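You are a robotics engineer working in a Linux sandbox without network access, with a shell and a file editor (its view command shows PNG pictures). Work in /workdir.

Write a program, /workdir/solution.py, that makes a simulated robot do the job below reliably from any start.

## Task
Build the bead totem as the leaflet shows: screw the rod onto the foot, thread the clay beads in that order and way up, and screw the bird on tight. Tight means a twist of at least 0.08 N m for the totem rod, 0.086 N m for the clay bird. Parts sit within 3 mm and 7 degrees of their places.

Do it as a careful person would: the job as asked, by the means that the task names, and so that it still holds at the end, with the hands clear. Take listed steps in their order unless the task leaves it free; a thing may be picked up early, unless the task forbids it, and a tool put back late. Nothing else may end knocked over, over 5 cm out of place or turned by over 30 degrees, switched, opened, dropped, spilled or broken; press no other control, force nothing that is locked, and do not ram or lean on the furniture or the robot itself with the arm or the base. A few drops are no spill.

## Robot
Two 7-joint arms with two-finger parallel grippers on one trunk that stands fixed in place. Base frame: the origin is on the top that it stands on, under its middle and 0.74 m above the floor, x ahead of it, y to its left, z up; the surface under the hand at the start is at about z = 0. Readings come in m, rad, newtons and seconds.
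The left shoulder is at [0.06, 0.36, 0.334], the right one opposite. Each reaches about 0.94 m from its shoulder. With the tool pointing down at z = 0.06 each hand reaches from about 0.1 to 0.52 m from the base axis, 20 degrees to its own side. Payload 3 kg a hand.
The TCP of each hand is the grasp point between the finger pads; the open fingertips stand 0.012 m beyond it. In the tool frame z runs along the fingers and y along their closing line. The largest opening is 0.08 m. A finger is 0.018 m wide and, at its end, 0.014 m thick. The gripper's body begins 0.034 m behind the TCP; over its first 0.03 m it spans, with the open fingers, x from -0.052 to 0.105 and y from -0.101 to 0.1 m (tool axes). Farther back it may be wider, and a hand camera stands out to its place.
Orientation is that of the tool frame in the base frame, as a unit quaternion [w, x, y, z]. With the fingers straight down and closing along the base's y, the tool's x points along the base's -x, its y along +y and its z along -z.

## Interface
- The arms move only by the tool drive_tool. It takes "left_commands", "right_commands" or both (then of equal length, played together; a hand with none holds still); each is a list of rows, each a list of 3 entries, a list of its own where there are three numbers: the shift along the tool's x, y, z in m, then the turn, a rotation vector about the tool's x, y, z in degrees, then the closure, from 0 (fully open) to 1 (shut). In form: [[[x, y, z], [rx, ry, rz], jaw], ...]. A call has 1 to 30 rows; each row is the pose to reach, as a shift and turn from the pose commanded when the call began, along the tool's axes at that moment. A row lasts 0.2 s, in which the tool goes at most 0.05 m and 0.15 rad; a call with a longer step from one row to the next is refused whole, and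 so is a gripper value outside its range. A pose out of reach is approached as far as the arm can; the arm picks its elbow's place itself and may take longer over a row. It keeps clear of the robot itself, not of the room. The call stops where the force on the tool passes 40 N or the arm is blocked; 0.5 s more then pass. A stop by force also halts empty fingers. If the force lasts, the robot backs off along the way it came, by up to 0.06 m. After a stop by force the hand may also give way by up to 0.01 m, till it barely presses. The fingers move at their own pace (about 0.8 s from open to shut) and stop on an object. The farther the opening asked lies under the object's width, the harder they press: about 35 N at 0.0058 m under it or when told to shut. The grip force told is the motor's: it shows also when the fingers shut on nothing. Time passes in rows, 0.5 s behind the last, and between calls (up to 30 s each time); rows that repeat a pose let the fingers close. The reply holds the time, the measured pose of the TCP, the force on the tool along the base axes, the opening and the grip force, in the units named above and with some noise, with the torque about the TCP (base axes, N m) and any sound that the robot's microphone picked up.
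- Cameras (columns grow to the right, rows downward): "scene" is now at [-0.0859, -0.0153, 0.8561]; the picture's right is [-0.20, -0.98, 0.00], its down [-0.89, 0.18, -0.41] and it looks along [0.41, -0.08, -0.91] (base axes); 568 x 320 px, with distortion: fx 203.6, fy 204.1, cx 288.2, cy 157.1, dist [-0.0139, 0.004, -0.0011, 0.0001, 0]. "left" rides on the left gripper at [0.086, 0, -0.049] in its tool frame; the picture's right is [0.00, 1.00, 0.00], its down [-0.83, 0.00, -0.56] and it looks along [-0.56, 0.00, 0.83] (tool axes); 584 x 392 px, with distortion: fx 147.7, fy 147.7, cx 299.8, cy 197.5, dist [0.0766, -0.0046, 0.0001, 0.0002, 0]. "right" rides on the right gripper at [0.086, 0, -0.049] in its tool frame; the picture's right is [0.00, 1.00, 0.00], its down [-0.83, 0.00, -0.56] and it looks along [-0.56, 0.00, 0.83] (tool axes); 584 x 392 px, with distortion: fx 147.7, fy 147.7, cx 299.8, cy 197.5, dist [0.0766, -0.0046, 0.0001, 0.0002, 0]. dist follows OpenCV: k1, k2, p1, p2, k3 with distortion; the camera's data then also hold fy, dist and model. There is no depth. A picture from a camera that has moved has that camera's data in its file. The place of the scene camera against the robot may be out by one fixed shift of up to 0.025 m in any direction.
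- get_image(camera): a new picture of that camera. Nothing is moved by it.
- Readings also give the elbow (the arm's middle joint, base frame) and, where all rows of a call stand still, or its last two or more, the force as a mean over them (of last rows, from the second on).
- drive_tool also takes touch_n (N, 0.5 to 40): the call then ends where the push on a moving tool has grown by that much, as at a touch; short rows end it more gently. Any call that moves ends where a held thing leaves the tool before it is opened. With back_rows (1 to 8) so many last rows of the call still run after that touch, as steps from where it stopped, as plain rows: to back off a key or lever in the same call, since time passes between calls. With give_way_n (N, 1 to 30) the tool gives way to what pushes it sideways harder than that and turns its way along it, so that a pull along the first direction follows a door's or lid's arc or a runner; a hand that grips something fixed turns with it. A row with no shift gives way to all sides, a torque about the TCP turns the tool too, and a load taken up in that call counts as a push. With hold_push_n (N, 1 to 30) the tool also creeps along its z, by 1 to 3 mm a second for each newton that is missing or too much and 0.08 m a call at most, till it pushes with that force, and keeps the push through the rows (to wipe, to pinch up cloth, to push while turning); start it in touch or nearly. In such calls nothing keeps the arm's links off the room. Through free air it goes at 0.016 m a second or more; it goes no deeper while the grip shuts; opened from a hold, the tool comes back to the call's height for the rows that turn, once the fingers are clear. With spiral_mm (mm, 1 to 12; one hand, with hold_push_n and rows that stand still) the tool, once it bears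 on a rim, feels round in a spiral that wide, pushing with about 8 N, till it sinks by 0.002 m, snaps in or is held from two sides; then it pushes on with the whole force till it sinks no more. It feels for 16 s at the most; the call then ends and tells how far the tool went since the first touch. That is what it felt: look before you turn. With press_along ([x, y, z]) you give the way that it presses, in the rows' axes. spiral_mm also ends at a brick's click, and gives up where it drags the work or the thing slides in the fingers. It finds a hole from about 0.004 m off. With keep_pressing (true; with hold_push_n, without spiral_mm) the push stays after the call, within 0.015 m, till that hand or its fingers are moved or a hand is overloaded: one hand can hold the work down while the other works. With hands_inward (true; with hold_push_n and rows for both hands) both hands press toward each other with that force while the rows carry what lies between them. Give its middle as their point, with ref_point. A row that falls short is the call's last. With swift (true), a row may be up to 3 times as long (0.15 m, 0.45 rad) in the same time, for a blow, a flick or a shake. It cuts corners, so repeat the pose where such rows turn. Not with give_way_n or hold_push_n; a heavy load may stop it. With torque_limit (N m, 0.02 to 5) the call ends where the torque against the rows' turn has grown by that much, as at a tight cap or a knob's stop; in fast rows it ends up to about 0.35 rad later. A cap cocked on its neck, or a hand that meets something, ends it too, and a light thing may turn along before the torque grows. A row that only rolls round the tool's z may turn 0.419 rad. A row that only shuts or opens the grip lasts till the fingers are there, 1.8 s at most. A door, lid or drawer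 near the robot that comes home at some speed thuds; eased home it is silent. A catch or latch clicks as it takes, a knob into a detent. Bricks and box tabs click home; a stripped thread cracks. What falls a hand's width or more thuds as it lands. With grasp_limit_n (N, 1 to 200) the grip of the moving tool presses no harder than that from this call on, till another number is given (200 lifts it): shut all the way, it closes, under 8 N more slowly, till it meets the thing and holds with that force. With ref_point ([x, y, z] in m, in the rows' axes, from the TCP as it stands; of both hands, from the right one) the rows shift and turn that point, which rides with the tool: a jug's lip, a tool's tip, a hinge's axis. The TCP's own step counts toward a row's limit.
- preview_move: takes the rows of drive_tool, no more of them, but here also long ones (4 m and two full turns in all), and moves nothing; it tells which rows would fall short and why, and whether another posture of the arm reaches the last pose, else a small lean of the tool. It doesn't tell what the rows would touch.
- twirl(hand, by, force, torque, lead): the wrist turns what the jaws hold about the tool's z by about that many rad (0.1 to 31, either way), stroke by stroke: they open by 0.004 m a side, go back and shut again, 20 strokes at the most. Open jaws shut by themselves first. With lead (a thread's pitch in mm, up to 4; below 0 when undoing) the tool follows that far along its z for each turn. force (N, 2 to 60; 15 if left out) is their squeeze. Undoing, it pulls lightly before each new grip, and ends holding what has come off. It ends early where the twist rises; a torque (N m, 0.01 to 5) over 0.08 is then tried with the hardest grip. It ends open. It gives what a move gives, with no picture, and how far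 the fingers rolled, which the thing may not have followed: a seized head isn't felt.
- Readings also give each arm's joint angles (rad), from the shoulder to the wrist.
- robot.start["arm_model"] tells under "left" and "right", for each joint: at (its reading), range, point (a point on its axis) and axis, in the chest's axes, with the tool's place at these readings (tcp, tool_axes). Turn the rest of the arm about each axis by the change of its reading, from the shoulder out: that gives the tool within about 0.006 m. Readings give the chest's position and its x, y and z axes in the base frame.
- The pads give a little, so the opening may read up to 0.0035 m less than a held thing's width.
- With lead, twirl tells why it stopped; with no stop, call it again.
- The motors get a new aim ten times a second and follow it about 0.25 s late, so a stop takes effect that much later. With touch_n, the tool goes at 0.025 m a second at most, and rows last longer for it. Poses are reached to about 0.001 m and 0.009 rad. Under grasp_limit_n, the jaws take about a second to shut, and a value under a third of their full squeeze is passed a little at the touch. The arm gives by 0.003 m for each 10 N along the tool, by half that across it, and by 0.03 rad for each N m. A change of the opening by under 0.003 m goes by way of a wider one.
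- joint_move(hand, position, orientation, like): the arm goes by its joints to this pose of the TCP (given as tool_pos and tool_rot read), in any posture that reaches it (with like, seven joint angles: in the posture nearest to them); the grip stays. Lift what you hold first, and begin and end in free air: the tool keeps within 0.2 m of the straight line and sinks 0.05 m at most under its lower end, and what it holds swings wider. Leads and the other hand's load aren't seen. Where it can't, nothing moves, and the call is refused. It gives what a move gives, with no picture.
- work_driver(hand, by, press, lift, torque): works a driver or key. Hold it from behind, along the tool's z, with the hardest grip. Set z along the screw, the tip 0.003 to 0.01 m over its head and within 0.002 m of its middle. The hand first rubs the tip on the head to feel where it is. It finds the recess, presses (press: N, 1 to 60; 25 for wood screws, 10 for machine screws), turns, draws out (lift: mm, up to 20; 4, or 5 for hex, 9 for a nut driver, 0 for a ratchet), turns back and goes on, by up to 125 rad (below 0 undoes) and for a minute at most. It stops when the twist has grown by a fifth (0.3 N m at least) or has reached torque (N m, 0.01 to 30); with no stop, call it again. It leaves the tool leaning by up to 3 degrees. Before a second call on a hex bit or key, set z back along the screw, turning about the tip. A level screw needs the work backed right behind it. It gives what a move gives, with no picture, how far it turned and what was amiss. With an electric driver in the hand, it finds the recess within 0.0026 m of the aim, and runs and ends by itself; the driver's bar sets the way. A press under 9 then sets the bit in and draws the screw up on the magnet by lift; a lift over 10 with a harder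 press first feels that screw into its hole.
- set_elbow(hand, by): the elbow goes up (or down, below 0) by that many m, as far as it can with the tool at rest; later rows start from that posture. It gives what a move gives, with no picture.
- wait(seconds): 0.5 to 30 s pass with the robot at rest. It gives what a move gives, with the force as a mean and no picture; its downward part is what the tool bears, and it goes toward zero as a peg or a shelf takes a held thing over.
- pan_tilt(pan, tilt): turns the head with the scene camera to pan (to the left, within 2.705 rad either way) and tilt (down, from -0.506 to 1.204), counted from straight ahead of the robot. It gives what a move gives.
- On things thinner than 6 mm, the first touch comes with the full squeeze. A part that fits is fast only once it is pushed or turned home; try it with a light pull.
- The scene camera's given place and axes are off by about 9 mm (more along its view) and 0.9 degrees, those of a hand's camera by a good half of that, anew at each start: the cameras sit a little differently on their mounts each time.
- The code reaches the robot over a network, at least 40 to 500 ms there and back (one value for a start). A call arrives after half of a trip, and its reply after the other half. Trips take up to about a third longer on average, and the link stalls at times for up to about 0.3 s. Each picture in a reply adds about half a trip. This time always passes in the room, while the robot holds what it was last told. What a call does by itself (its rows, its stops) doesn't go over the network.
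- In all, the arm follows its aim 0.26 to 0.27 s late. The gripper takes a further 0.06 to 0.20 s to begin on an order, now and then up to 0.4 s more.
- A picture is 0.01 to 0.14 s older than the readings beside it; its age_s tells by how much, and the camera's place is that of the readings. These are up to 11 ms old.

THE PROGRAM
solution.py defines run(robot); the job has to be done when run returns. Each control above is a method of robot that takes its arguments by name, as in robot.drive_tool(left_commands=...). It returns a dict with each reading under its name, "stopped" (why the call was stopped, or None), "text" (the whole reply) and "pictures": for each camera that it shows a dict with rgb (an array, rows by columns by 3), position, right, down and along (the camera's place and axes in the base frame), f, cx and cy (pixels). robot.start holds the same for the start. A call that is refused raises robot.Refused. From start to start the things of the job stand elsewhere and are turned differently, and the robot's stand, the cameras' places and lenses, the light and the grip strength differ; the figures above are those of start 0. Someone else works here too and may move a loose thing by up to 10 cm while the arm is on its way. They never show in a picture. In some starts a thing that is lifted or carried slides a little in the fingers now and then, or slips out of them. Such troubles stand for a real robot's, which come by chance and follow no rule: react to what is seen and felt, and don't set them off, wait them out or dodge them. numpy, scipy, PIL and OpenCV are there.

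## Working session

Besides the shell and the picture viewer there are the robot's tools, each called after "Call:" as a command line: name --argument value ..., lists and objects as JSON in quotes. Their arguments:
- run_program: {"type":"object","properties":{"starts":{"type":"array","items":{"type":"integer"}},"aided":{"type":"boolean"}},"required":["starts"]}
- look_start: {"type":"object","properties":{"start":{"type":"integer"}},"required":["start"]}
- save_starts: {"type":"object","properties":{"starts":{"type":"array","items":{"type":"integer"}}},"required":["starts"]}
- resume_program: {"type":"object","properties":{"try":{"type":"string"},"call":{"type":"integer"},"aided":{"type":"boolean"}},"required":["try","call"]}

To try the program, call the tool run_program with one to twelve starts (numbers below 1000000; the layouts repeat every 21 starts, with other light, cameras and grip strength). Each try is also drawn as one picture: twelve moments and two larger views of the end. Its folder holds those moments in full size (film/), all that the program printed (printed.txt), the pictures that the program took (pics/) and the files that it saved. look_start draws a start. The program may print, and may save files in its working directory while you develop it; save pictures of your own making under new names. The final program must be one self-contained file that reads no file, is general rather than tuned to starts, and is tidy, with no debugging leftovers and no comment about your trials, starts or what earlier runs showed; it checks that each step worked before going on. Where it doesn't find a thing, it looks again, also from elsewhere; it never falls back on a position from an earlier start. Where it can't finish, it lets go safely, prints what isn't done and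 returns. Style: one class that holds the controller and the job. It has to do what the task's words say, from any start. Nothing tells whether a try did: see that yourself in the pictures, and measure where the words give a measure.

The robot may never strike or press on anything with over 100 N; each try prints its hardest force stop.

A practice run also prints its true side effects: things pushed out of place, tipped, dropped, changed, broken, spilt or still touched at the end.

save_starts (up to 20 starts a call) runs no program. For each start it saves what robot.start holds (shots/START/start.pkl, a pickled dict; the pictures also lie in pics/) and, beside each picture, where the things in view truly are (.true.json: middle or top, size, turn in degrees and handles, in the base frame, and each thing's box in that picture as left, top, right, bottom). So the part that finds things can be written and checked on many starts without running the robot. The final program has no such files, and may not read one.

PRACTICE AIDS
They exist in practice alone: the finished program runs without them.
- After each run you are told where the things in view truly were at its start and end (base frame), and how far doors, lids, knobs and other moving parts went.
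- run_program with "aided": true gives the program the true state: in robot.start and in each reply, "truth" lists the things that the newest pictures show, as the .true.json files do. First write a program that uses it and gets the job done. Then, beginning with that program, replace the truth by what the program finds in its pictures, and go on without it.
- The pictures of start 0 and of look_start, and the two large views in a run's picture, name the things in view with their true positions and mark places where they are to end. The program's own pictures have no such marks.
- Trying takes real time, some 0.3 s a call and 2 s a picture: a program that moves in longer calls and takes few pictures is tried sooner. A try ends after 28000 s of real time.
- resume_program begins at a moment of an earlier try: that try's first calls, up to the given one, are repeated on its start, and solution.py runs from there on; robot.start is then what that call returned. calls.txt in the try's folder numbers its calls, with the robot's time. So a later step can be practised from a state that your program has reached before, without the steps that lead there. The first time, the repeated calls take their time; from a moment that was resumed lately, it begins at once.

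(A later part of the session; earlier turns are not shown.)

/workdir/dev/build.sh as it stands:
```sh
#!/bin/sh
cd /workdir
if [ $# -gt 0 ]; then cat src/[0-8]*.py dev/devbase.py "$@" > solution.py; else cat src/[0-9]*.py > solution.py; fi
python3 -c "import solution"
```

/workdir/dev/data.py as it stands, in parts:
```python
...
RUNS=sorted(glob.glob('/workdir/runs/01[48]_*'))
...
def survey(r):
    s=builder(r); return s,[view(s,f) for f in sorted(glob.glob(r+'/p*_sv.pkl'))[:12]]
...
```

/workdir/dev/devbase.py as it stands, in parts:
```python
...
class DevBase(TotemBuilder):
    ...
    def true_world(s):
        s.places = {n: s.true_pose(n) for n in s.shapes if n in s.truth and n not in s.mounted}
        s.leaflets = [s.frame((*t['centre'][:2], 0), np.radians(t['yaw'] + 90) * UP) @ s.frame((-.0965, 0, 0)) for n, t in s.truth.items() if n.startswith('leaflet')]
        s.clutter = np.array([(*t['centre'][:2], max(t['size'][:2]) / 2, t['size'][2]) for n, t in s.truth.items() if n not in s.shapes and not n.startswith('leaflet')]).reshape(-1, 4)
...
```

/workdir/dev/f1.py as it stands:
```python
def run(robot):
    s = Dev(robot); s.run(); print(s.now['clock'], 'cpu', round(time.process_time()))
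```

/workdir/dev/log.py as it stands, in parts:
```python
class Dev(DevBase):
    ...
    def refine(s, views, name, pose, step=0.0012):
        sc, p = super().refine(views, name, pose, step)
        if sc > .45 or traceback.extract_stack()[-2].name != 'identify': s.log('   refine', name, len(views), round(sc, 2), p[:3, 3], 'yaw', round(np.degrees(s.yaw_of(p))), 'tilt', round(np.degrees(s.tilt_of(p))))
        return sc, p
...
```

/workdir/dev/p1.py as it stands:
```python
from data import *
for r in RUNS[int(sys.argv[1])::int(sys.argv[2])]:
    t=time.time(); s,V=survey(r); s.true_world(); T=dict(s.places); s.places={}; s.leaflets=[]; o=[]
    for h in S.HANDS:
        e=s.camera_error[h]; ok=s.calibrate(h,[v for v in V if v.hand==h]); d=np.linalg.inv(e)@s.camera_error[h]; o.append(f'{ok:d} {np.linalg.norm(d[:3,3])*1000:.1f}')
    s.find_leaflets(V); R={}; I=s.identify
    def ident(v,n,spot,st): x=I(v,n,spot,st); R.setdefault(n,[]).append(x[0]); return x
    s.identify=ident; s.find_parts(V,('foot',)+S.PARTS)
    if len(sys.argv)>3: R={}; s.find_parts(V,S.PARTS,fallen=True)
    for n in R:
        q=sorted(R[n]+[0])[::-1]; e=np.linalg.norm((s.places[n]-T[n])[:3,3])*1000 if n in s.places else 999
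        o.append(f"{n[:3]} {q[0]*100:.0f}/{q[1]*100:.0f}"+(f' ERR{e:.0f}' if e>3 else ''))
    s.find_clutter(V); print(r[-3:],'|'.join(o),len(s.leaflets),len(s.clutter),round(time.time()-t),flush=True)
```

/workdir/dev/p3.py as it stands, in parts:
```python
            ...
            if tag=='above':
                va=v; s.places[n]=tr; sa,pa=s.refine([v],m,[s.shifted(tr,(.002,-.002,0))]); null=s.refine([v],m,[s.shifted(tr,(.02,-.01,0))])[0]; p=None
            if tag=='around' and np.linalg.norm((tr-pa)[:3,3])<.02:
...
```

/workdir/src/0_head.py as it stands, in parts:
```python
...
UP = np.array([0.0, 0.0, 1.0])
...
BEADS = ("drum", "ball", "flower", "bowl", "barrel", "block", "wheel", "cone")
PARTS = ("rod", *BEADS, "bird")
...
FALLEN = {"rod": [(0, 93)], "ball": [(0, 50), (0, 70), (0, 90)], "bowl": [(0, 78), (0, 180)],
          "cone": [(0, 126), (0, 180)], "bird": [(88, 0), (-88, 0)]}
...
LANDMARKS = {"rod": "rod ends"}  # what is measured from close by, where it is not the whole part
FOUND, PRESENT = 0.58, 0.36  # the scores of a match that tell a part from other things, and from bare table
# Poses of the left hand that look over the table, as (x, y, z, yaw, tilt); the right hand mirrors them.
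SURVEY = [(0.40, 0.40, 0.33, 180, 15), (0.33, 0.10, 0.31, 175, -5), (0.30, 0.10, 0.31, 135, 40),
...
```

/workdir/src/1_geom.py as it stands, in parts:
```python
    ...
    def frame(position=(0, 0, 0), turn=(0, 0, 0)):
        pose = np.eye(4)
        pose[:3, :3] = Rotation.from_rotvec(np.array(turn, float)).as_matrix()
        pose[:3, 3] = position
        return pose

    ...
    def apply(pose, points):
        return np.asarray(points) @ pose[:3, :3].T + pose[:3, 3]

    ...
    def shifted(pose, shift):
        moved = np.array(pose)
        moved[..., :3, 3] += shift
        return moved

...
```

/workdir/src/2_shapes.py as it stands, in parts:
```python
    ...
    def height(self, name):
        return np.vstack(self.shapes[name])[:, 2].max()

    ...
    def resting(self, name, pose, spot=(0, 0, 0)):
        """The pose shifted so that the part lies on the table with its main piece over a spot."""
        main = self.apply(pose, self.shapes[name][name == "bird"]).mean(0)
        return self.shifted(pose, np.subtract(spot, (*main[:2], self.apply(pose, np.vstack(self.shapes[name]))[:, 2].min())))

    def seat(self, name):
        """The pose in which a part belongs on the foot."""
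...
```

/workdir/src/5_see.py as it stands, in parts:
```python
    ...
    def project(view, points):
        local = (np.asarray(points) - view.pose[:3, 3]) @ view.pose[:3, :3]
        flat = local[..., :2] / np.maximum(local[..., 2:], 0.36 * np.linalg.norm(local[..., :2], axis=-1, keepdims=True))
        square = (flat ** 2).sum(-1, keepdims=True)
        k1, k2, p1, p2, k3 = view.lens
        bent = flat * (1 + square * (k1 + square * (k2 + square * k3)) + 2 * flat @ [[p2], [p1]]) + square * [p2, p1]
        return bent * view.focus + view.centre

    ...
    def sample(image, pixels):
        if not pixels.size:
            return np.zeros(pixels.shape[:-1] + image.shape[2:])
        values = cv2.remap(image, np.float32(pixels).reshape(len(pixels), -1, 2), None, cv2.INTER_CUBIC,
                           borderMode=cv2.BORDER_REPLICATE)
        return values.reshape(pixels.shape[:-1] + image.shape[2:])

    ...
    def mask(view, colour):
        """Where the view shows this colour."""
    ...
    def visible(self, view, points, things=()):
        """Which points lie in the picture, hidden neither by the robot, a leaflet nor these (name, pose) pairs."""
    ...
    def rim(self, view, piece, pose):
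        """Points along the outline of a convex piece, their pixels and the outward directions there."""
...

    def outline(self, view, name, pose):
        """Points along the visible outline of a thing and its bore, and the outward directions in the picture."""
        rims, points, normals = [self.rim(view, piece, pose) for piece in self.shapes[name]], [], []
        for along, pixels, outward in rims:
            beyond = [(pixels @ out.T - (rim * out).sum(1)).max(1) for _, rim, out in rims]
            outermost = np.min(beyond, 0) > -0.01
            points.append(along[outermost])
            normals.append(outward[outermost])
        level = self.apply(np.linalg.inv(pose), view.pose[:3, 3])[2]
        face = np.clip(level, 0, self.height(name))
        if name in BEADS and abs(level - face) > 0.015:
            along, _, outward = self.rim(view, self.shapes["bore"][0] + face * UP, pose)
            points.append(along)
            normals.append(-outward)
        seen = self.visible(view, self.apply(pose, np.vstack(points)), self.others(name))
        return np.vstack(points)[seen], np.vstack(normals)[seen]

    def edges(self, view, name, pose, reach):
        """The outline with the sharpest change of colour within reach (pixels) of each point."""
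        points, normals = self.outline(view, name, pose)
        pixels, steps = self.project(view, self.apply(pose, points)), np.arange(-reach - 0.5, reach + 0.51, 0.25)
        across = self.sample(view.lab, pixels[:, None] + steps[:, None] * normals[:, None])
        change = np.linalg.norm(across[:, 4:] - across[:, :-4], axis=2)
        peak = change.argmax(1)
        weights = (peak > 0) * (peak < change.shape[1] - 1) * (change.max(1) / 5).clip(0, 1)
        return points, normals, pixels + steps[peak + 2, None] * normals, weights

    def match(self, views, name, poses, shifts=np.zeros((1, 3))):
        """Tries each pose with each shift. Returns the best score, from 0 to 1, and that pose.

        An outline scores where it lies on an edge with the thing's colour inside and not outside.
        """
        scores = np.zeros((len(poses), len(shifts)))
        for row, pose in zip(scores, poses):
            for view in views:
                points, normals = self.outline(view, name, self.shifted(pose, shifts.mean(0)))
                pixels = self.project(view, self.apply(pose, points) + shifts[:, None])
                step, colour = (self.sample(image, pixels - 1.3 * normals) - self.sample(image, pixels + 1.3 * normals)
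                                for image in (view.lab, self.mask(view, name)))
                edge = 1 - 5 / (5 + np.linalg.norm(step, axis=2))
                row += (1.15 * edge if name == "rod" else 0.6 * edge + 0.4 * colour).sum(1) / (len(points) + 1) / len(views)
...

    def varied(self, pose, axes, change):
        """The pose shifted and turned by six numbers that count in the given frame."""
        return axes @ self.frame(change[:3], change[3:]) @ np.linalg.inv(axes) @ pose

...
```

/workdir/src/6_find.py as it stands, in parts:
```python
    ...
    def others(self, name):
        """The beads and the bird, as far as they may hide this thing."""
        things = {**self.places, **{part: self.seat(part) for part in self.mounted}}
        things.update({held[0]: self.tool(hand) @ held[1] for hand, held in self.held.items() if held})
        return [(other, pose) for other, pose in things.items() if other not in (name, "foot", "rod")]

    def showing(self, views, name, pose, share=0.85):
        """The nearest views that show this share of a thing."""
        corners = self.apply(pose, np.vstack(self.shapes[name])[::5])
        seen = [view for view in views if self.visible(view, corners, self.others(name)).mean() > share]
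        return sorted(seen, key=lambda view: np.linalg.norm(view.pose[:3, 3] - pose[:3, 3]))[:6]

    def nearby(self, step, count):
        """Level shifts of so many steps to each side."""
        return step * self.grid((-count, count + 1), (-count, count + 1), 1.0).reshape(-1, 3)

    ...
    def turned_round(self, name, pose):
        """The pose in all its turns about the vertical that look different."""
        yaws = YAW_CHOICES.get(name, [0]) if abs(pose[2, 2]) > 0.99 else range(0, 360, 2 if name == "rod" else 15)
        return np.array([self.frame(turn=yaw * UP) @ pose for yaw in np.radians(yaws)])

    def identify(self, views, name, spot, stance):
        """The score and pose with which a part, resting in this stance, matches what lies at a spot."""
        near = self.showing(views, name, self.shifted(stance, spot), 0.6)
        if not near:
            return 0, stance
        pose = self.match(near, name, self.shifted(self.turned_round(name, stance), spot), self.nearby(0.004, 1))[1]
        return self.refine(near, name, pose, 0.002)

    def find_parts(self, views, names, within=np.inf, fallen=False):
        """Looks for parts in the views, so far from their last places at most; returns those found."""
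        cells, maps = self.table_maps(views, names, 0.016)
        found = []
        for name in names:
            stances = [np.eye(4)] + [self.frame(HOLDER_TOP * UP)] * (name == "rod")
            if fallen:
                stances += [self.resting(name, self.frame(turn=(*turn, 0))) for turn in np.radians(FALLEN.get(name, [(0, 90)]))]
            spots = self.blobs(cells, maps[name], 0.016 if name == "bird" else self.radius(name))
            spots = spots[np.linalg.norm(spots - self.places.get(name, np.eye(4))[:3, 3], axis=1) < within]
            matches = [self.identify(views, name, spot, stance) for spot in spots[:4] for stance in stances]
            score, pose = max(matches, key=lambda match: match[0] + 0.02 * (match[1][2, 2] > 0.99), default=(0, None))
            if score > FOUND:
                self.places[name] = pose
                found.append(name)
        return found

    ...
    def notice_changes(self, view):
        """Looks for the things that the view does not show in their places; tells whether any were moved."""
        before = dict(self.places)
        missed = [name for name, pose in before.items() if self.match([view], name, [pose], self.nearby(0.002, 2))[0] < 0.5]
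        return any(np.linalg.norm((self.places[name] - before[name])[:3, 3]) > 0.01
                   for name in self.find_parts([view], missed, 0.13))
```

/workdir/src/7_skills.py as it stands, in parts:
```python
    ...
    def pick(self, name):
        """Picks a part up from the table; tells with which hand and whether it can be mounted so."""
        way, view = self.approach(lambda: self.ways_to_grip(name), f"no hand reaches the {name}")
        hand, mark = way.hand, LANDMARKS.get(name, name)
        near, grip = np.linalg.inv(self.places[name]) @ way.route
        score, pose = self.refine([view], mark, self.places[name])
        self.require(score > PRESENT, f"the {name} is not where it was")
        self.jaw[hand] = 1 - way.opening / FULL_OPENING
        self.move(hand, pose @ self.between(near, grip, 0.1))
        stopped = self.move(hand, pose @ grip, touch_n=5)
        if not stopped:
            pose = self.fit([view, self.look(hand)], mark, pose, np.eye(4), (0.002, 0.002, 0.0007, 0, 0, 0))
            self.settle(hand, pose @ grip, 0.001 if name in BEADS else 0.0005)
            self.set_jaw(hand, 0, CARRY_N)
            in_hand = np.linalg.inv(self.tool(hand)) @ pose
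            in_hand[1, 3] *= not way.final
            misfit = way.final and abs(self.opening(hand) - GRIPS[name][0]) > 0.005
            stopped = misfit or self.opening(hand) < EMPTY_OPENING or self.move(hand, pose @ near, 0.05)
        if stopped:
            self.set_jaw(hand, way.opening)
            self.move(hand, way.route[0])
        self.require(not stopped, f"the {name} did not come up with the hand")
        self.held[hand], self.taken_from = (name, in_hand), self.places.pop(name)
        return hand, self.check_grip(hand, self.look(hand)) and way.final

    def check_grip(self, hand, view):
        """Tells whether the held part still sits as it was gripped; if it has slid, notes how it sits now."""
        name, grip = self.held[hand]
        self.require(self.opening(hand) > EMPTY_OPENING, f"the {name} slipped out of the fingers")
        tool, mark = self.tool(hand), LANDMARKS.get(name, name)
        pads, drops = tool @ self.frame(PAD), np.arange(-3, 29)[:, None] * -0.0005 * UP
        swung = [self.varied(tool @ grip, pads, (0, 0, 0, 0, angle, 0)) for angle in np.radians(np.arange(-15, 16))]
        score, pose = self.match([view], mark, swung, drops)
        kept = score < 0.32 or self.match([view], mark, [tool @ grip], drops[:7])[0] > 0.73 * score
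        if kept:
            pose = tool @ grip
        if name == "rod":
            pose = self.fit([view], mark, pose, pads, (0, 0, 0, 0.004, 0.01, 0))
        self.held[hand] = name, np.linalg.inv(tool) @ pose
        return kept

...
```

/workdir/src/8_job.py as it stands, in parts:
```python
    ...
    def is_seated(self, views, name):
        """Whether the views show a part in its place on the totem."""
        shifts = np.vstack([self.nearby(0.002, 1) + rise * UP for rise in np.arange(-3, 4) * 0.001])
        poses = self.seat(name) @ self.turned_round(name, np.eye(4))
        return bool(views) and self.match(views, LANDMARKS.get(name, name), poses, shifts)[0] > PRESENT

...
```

```bash
cd /workdir; export OMP_NUM_THREADS=1; python3 - <<'EOF'
s=open('src/5_see.py').read()
s=s.replace('''            points.append(along)
            normals.append(-outward)
''','''            points += [along] * 2
            normals += [-outward] * 2
''').replace('''"""Points along the visible outline of a thing and its bore, and the outward directions in the picture."""''','''"""Points along the visible outline of a thing and the outward directions there. A bore counts twice."""''')
open('src/5_see.py','w').write(s)
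EOF
dev/build.sh dev/log.py dev/f1.py; cat > /tmp/q.py <<'EOF'
import sys; sys.path.insert(0,'/workdir/dev')
from data import *
for r in RUNS[int(sys.argv[1])::2]:
    s,V=survey(r); s.true_world(); o=[]; sp=s.places['rod'][:3,3]*[1,1,0]
    for z in (.012,0):
        sc,p=s.identify(V,'rod',sp,s.frame((0,0,z))); o.append('%.2f+%.2f'%(sc,s.match(s.showing(V,'rod',p,.6),'rod ends',[p])[0]))
    for n in ('ball','barrel','block'):
        sp=s.places[n][:3,3]; st=[np.eye(4)]+[s.resting(n,s.frame(turn=(*t,0))) for t in np.radians(S.FALLEN.get(n,[(0,90)]))]
        o.append(n+str(np.round([s.identify(V,n,sp,x)[0] for x in st],2)))
    print(r[-3:],*o)
EOF
(python3 /tmp/q.py 0 > /tmp/a.txt 2>&1 &  python3 /tmp/q.py 1 > /tmp/b.txt 2>&1; wait); cat /tmp/a.txt /tmp/b.txt;  cd dev; sed -i 's/s.refine(\[v\],m,\[s.shifted(tr,(.002,-.002,0))\])/s.refine([v],m,s.shifted(tr,(.002,-.002,0)))/; s/s.refine(\[v\],m,\[s.shifted(tr,(.02,-.01,0))\])/s.refine([v],m,s.shifted(tr,(.02,-.01,0)))/' p3.py; (python3 p3.py drum ball flower > /tmp/a.txt 2>&1 &  python3 p3.py bowl barrel block wheel cone > /tmp/b.txt 2>&1; wait); cat /tmp/a.txt /tmp/b.txt
```

```text
rt0 0.75+0.45 0.73+0.43 ball[0.77 0.73 0.72 0.71] barrel[0.74 0.68] block[0.66 0.56]
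t12 0.78+0.50 0.74+0.48 ball[0.69 0.72 0.73 0.73] barrel[0.66 0.63] block[0.64 0.56]
rt6 0.77+0.48 0.72+0.48 ball[0.8  0.77 0.78 0.76] barrel[0.7  0.63] block[0.63 0.57]
t21 0.77+0.47 0.76+0.48 ball[0.83 0.73 0.73 0.74] barrel[0.73 0.69] block[0.66 0.57]
t23 0.68+0.40 0.66+0.46 ball[0.63 0.68 0.66 0.65] barrel[0.65 0.61] block[0.61 0.52]
t26 0.79+0.52 0.74+0.47 ball[0.73 0.7  0.69 0.71] barrel[0.68 0.62] block[0.66 0.6 ]
t28 0.78+0.49 0.75+0.50 ball[0.73 0.77 0.74 0.74] barrel[0.68 0.62] block[0.63 0.56]
t33 0.76+0.47 0.72+0.48 ball[0.69 0.72 0.69 0.7 ] barrel[0.73 0.63] block[0.66 0.58]
t39 0.77+0.48 0.75+0.49 ball[0.72 0.66 0.67 0.66] barrel[0.72 0.64] block[0.66 0.55]
t10 0.76+0.51 0.72+0.46 ball[0.74 0.71 0.7  0.72] barrel[0.68 0.54] block[0.66 0.58]
rt3 0.78+0.49 0.74+0.48 ball[0.77 0.75 0.77 0.75] barrel[0.77 0.69] block[0.64 0.56]
rt7 0.76+0.50 0.71+0.48 ball[0.73 0.75 0.74 0.73] barrel[0.67 0.62] block[0.61 0.55]
t22 0.73+0.42 0.73+0.48 ball[0.63 0.67 0.65 0.64] barrel[0.65 0.64] block[0.63 0.58]
t25 0.72+0.48 0.71+0.46 ball[0.76 0.74 0.75 0.72] barrel[0.64 0.58] block[0.63 0.58]
t27 0.72+0.45 0.70+0.49 ball[0.77 0.76 0.75 0.76] barrel[0.69 0.64] block[0.67 0.56]
t30 0.74+0.52 0.72+0.50 ball[0.68 0.7  0.7  0.7 ] barrel[0.72 0.67] block[0.57 0.52]
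t36 0.69+0.48 0.66+0.44 ball[0.66 0.68 0.7  0.67] barrel[0.68 0.61] block[0.61 0.53]
t41 0.74+0.49 0.72+0.46 ball[0.74 0.75 0.74 0.72] barrel[0.67 0.65] block[0.62 0.57]
drum   near min 0.61 null max 0.28 err [-0.1 -0.  -0.1  0.   0.3] [0.7 0.8 0.7 0.7 0.4] [1.3 1.4 1.2 1.5 0.8] | held kept [0.44 0.51] gain [0.87 0.93 0.97] sim [0.53 0.61 0.69]
ball   near min 0.54 null max 0.3 err [-0.3  0.2 -0.4  0.3  0.5] [0.8 0.6 0.8 0.7 0.6] [1.5 1.3 1.8 1.3 1.1] | held kept [0.41 0.49] gain [0.76 0.9  0.99] sim [0.56 0.7  0.8 ]
flower near min 0.64 null max 0.23 err [-0.4  0.2 -0.4  0.3  0.9] [0.6 0.6 0.6 0.6 0.7] [1.1 1.2 1.4 1.4 1.9] | held kept [0.45 0.62] gain [0.91 0.92 0.96] sim [0.43 0.67 0.73]
bowl   near min 0.5 null max 0.25 err [ 0.2 -0.   0.3  0.  -0. ] [0.6 0.7 0.7 0.7 0.7] [1.2 1.2 1.6 1.1 1.4] | held kept [0.4  0.55] gain [0.93 0.95 0.98] sim [0.52 0.58 0.65]
barrel near min 0.54 null max 0.25 err [0.4 0.3 0.4 0.3 0.2] [0.8 0.6 0.6 0.5 0.6] [1.6 1.4 1.2 1.2 1. ] | held kept [0.37 0.49] gain [0.84 0.92 0.98] sim [0.54 0.64 0.72]
block  near min 0.56 null max 0.29 err [-0.2  0.2 -0.2  0.2  0.5] [0.9 0.8 0.9 0.8 0.7] [1.5 1.4 1.6 1.3 1.6] | held kept [0.39 0.52] gain [0.77 0.84 0.96] sim [0.44 0.51 0.56]
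wheel  near min 0.63 null max 0.23 err [-0.   0.4 -0.3  0.4  0.3] [0.6 0.7 0.6 0.6 0.6] [1.1 1.5 1.4 1.4 1.2] | held kept [0.47 0.53] gain [0.87 0.89 0.98] sim [0.5  0.58 0.6 ]
cone   near min 0.62 null max 0.24 err [-0.2  0.1 -0.4  0.2  0.3] [0.7 0.4 0.5 0.5 0.5] [1.4 0.7 1.  0.8 1.1] | held kept [0.5 0.6] gain [0.9  0.91 0.94] sim [0.41 0.48 0.55]
```

```bash
cd /workdir; export OMP_NUM_THREADS=1; python3 - <<'EOF'
s=open('src/5_see.py').read()
a=s.index('    def outline('); b=s.index('    def varied(')
s=s[:a]+'''    def outline(self, view, name, pose):
        """Points along the visible outline of a thing and round a bead's bore, the outward directions there, and which are the bore's."""
        rims = [self.rim(view, piece, pose) for piece in self.shapes[name]]
        outermost = [np.min([(pixels @ outward.T - (rim * outward).sum(1)).max(1) for _, rim, outward in rims], 0) > -0.01
                     for _, pixels, _ in rims]
        count = sum(map(len, outermost))
        level = self.apply(np.linalg.inv(pose), view.pose[:3, 3])[2]
        face = np.clip(level, 0, self.height(name))
        if name in BEADS and abs(level - face) > 0.2 * np.linalg.norm((view.pose - pose)[:3, 3]):
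            rims.append(self.rim(view, self.shapes["bore"][0] + face * UP, pose))
        points, _, normals = map(np.vstack, zip(*rims))
        seen = self.visible(view, self.apply(pose, points), self.others(name))
        seen[:count] &= np.concatenate(outermost)
        return points[seen], normals[seen], np.flatnonzero(seen) >= count

    def edges(self, view, name, pose, reach):
        """The outline with the sharpest change of colour within reach (pixels) of each point."""
        points, normals, _ = self.outline(view, name, pose)
        pixels, steps = self.project(view, self.apply(pose, points)), np.arange(-reach - 0.5, reach + 0.51, 0.25)
        across = self.sample(view.lab, pixels[:, None] + steps[:, None] * normals[:, None])
        change = np.linalg.norm(across[:, 4:] - across[:, :-4], axis=2)
        peak = change.argmax(1)
        weights = (peak > 0) * (peak < change.shape[1] - 1) * (change.max(1) / 5).clip(0, 1)
        return points, normals, pixels + steps[peak + 2, None] * normals, weights

    def match(self, views, name, poses, shifts=np.zeros((1, 3))):
        """Tries each pose with each shift. Returns the best score, about 1 at most, and that pose.

        An outline scores where it lies on an edge with the thing's colour inside and not outside,
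        a bore where it is darker than its rim. The bare rod goes by its edges alone.
        """
        scores = np.zeros((len(poses), len(shifts)))
        for row, pose in zip(scores, poses):
            darker = []
            for view in views:
                points, normals, bore = self.outline(view, name, self.shifted(pose, shifts.mean(0)))
                pixels = self.project(view, self.apply(pose, points) + shifts[:, None])
                step, colour = (self.sample(image, pixels - 1.3 * normals) - self.sample(image, pixels + 1.3 * normals)
                                for image in (view.lab, self.mask(view, name)))
                edge = 1 - 5 / (5 + np.linalg.norm(step, axis=2))
                row += (1.15 * edge if name == "rod" else 0.6 * edge + 0.4 * colour) @ ~bore / (sum(~bore) + 1) / len(views)
                darker += list(np.tanh(-step[:, bore, 0].T / 4))
            row += 0.25 * sum(darker) / (len(darker) + 3)
        pose, shift = np.unravel_index(scores.argmax(), scores.shape)
        return scores.max(), self.shifted(poses[pose], shifts[shift])

'''+s[b:]
open('src/5_see.py','w').write(s)
EOF
dev/build.sh dev/log.py dev/f1.py; python3 - <<'EOF'
s=open('/tmp/q.py').read()
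s=s.replace("""        sc,p=s.identify(V,'rod',sp,s.frame((0,0,z))); o.append('%.2f+%.2f'%(sc,s.match(s.showing(V,'rod',p,.6),'rod ends',[p])[0]))""","""        v=view(s,sorted(glob.glob(r+'/p*rod_above.pkl'))[0]); sc,p=s.refine([v],'rod ends',s.frame(sp+[0,0,z])); o.append('%.2f'%sc)""").replace("(.012,0)","(.012,0,.024)")
open('/tmp/q.py','w').write(s)
EOF
(python3 /tmp/q.py 0 > /tmp/a.txt 2>&1 &  python3 /tmp/q.py 1 > /tmp/b.txt 2>&1; wait); cat /tmp/a.txt /tmp/b.txt;  cd dev; (python3 p3.py drum ball flower > /tmp/a.txt 2>&1 &  python3 p3.py bowl barrel block wheel cone > /tmp/b.txt 2>&1; wait); cat /tmp/a.txt /tmp/b.txt
```

```text
rt0 0.42 0.31 0.33 ball[1.11 0.81 0.83 0.8 ] barrel[1.07 0.7 ] block[0.98 0.68]
t12 0.50 0.44 0.41 ball[1.1  0.74 0.83 0.79] barrel[1.02 0.7 ] block[0.97 0.61]
rt6 0.53 0.43 0.40 ball[1.13 0.81 0.86 0.86] barrel[1.05 0.73] block[0.97 0.63]
t21 0.52 0.43 0.48 ball[1.13 0.82 0.87 0.82] barrel[1.07 0.71] block[0.98 0.68]
t23 0.51 0.43 0.41 ball[1.08 0.68 0.81 0.78] barrel[1.03 0.56] block[0.92 0.62]
t26 0.53 0.43 0.45 ball[1.09 0.74 0.78 0.76] barrel[1.03 0.66] block[0.99 0.63]
t28 0.44 0.47 0.34 ball[1.11 0.79 0.83 0.84] barrel[1.04 0.72] block[0.97 0.59]
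t33 0.49 0.39 0.41 ball[1.09 0.69 0.82 0.8 ] barrel[1.07 0.69] block[0.98 0.63]
t39 0.52 0.40 0.40 ball[1.07 0.68 0.77 0.72] barrel[1.07 0.56] block[1.   0.64]
t10 0.52 0.44 0.45 ball[1.09 0.71 0.82 0.77] barrel[1.03 0.62] block[0.96 0.63]
rt3 0.42 0.33 0.33 ball[1.14 0.81 0.85 0.86] barrel[1.07 0.7 ] block[0.93 0.63]
rt7 0.44 0.44 0.34 ball[1.12 0.74 0.84 0.84] barrel[1.04 0.72] block[0.94 0.57]
t22 0.54 0.45 0.47 ball[1.03 0.67 0.75 0.73] barrel[1.04 0.76] block[0.93 0.64]
t25 0.55 0.45 0.47 ball[1.13 0.79 0.8  0.8 ] barrel[1.02 0.7 ] block[0.96 0.67]
t27 0.45 0.39 0.42 ball[1.13 0.75 0.84 0.85] barrel[1.06 0.63] block[1.  0.6]
t30 0.43 0.34 0.34 ball[1.08 0.73 0.79 0.78] barrel[1.06 0.67] block[0.91 0.57]
t36 0.45 0.47 0.36 ball[1.06 0.7  0.8  0.75] barrel[1.01 0.67] block[0.94 0.54]
t41 0.53 0.45 0.45 ball[1.12 0.78 0.84 0.84] barrel[1.05 0.71] block[0.97 0.58]
drum   near min 0.91 null max 0.34 err [-0.1 -0.  -0.   0.   0.1] [0.7 0.8 0.7 0.7 0.4] [1.3 1.4 1.4 1.4 0.9] | held kept [0.58 0.74] gain [0.79 0.94 0.98] sim [0.4  0.47 0.66]
ball   near min 0.79 null max 0.36 err [-0.3  0.2 -0.4  0.3  0.5] [0.8 0.6 0.8 0.7 0.6] [1.6 1.3 1.8 1.3 1. ] | held kept [0.46 0.7 ] gain [0.83 0.95 0.99] sim [0.41 0.54 0.69]
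flower near min 0.88 null max 0.24 err [-0.3  0.2 -0.5  0.3  0.9] [0.6 0.6 0.6 0.6 0.7] [1.2 1.2 1.4 1.4 1.9] | held kept [0.65 0.82] gain [0.91 0.93 0.98] sim [0.32 0.56 0.68]
bowl   near min 0.68 null max 0.25 err [ 0.1 -0.   0.3  0.  -0.1] [0.6 0.7 0.7 0.7 0.7] [1.1 1.2 1.4 1.1 1.3] | held kept [0.4  0.75] gain [0.76 0.88 0.98] sim [0.41 0.47 0.57]
barrel near min 0.81 null max 0.24 err [0.3 0.3 0.4 0.3 0.1] [0.8 0.6 0.6 0.5 0.6] [1.4 1.3 1.1 1.3 0.9] | held kept [0.48 0.66] gain [0.86 0.92 0.99] sim [0.38 0.5  0.62]
block  near min 0.82 null max 0.33 err [-0.2  0.4 -0.3  0.5  0.6] [0.9 0.9 0.8 0.9 0.7] [1.5 1.8 1.7 1.9 1.8] | held kept [0.48 0.75] gain [0.79 0.85 0.97] sim [0.32 0.39 0.44]
wheel  near min 0.84 null max 0.22 err [-0.   0.4 -0.3  0.4  0.2] [0.6 0.7 0.6 0.6 0.6] [1.2 1.5 1.3 1.4 1.1] | held kept [0.48 0.78] gain [0.87 0.9  0.96] sim [0.36 0.52 0.6 ]
cone   near min 0.94 null max 0.29 err [-0.1  0.2 -0.4  0.2  0.3] [0.7 0.4 0.5 0.5 0.4] [1.3 0.6 1.  0.8 1. ] | held kept [0.63 0.86] gain [0.91 0.93 0.99] sim [0.32 0.4  0.46]
```

```bash
cd /workdir; export OMP_NUM_THREADS=1; python3 - <<'EOF'
s=open('src/5_see.py').read()
s=s.replace('''                row += (1.15 * edge if name == "rod" else 0.6 * edge + 0.4 * colour) @ ~bore / (sum(~bore) + 1) / len(views)''','''                fits = 1.1 * edge + 1.5 * colour if name == "rod" else 0.6 * edge + 0.4 * colour
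                row += fits @ ~bore / ((~bore).sum() + 1) / len(views)''').replace("The bare rod goes by its edges alone.","Of the rod, only the nut has a colour.")
open('src/5_see.py','w').write(s)
s=open('src/7_skills.py').read()
s=s.replace('0.73 * score','0.7 * score')
open('src/7_skills.py','w').write(s)
EOF
dev/build.sh dev/log.py dev/f1.py; cd dev; sed -i 's/{q\[1\]\*100:.0f}"/{q[1]*100:.0f}"+(f"\/{q[2]*100:.0f}" if n=="rod" else "")/' p1.py;  (python3 p1.py 0 2 > /tmp/a.txt 2>&1 &  python3 p1.py 1 2 > /tmp/b.txt 2>&1; wait); cat /tmp/a.txt /tmp/b.txt | sed 's/1 0.0|1 0.0|//'
```

```text
rt0 foo 71/16|rod 89/80/61|dru 108/46|bal 111/46|flo 105/0|bow 112/0|bar 107/69|blo 98/0|whe 108/0|con 99/0|bir 79/27 2 10 8
t12 foo 68/29|rod 98/83/62|dru 106/44|bal 110/49|flo 102/0|bow 110/0|bar 102/64|blo 97/0|whe 109/0|con 111/0|bir 78/31 2 14 8
rt6 foo 67/15|rod 99/80/63|dru 114/45|bal 113/43|flo 103/0|bow 114/0|bar 105/62|blo 97/0|whe 109/0|con 108/0|bir 77/26 2 12 7
t21 foo 71/14|rod 98/87/64|dru 109/47|bal 112/45|flo 100/0|bow 111/0|bar 107/72|blo 98/0|whe 108/0|con 99/0|bir 82/28 2 11 8
t23 foo 68/12|rod 83/79/66|dru 105/45|bal 108/44|flo 98/0|bow 110/0|bar 103/73|blo 92/0|whe 105/0|con 108/0|bir 81/31 2 11 8
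t26 foo 70/26|rod 100/84/71|dru 99/44|bal 109/47|flo 105/0|bow 112/0|bar 103/68|blo 99/0|whe 109/0|con 112/0|bir 85/27 2 14 8
t28 foo 70/18|rod 107/92/66|dru 95/44|bal 111/47|flo 105/0|bow 113/0|bar 104/64|blo 97/0|whe 111/0|con 105/0|bir 83/30 2 12 8
t33 foo 68/21|rod 100/84/64|dru 109/42|bal 109/54|flo 102/0|bow 112/0|bar 107/60|blo 99/0|whe 110/0|con 111/0|bir 78/29 2 11 8
t39 foo 68/17|rod 99/86/62|dru 102/46|bal 107/40|flo 102/0|bow 112/0|bar 107/72|blo 100/0|whe 108/0|con 110/0|bir 82/23 2 16 7
t10 foo 70/24|rod 97/83/59|dru 106/53|bal 109/45|flo 105/0|bow 112/0|bar 98/70|blo 96/0|whe 107/0|con 110/0|bir 75/28 2 14 8
rt3 foo 70/22|rod 103/90/59|dru 114/43|bal 114/53|flo 100/0|bow 107/0|bar 107/64|blo 93/0|whe 108/0|con 110/0|bir 80/28 2 12 7
rt7 foo 70/12|rod 104/86/53|dru 96/43|bal 112/39|flo 106/0|bow 110/0|bar 104/55|blo 94/0|whe 107/0|con 107/0|bir 82/31 2 10 8
t22 foo 71/15|rod 93/86/66|dru 107/43|bal 103/42|flo 100/0|bow 113/0|bar 104/58|blo 93/0|whe 107/0|con 110/0|bir 81/31 2 12 8
t25 foo 72/16|rod 96/85/69|dru 103/46|bal 113/46|flo 106/0|bow 113/0|bar 102/74|blo 96/0|whe 108/0|con 111/0|bir 85/32 2 11 8
t27 foo 69/19|rod 92/82/60|dru 112/45|bal 113/45|flo 103/0|bow 111/0|bar 106/58|blo 99/0|whe 106/0|con 107/0|bir 74/31 2 12 8
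t30 foo 68/12|rod 102/90/65|dru 110/42|bal 108/42|flo 102/0|bow 111/0|bar 106/56|blo 91/0|whe 107/0|con 111/0|bir 84/29 2 12 8
t36 foo 67/12|rod 95/88/61|dru 99/45|bal 106/48|flo 91/0|bow 111/0|bar 100/70|blo 94/0|whe 104/0|con 107/0|bir 81/31 2 11 8
t41 foo 70/25|rod 96/85/67|dru 104/49|bal 112/46|flo 103/0|bow 112/0|bar 105/57|blo 97/0|whe 106/0|con 107/0|bir 81/31 2 13 8
```

```bash
cd /workdir; export OMP_NUM_THREADS=1; python3 - <<'EOF'
s=open('src/0_head.py').read()
s=s.replace('''FOUND, PRESENT = 0.58, 0.36  # the scores of a match that tell a part from other things, and from bare table
''','''# The scores of a match that tell a thing from the table and from things like it.
LEAST_SCORE = {**dict.fromkeys(("foot", *PARTS), 0.55), "barrel": 0.75, "rod": 0.75, "rod ends": 0.34}
''')
open('src/0_head.py','w').write(s)
s=open('src/6_find.py').read()
s=s.replace('score > FOUND','score > LEAST_SCORE[name]').replace('''missed = [name for name, pose in before.items() if self.match([view], name, [pose], self.nearby(0.002, 2))[0] < 0.5]''','''missed = [name for name, pose in before.items()
                  if self.match([view], name, [pose], self.nearby(0.0015, 2))[0] < LEAST_SCORE[name]]''')
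open('src/6_find.py','w').write(s)
s=open('src/7_skills.py').read()
s=s.replace('score > PRESENT','score > LEAST_SCORE[mark]')
open('src/7_skills.py','w').write(s)
s=open('src/8_job.py').read()
s=s.replace('''        poses = self.seat(name) @ self.turned_round(name, np.eye(4))
        return bool(views) and self.match(views, LANDMARKS.get(name, name), poses, shifts)[0] > PRESENT''','''        poses, mark = self.seat(name) @ self.turned_round(name, np.eye(4)), LANDMARKS.get(name, name)
        return self.match(views, mark, poses, shifts)[0] > 0.85 * LEAST_SCORE[mark]''')
open('src/8_job.py','w').write(s)
EOF
dev/build.sh dev/log.py dev/f1.py; (timeout 560 python3 dev/t2.py 0 2 4 6 8 10 12 14 16 18 20 > /tmp/a.txt 2>&1 &  timeout 560 python3 dev/t2.py 1 3 5 7 9 11 13 15 17 19 > /tmp/b.txt 2>&1; wait); cat /tmp/a.txt /tmp/b.txt
```

```text
0 bow l42 5.4/0.1 m4 2s 25
2 blo r-15 5.8/2.5 m4 2s 20
4 bar l-15 4.3/1.5 m9 3s 18
6 bal l0 3.4/0.9 m9 6s|flo r-15 7.0/3.1 m6 4s|con r0 2.2/1.1 m8 2s|bir r48 10.1R/0.6 m4 2s 25
8  19
10 bir r57 11.9R/2.4 m5 3s 17
12 flo r-15 6.8/2.0 m9 3s|blo l-15 11.9R/0.4 m5 3s 21
14 con r0 1.6/0.5 m9 2s 19
16 bal l30 4.1/0.2 m9 2s 19
18 whe l30 7.0/0.0 m6 3s 20
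20  21
1 flo l-15 4.4/2.3 m9 3s|blo l30 5.1/0.7 m6 2s 22
3  21
5 blo l-25 6.5/1.1 m5 3s 20
7 bal l-25 5.5/4.9 m7 3s 19
9 bir l20 10.1R/0.2 m5 2s 19
11  18
13  17
15  18
17 whe l0 1.5/0.3 m9 3s 20
19  20
```

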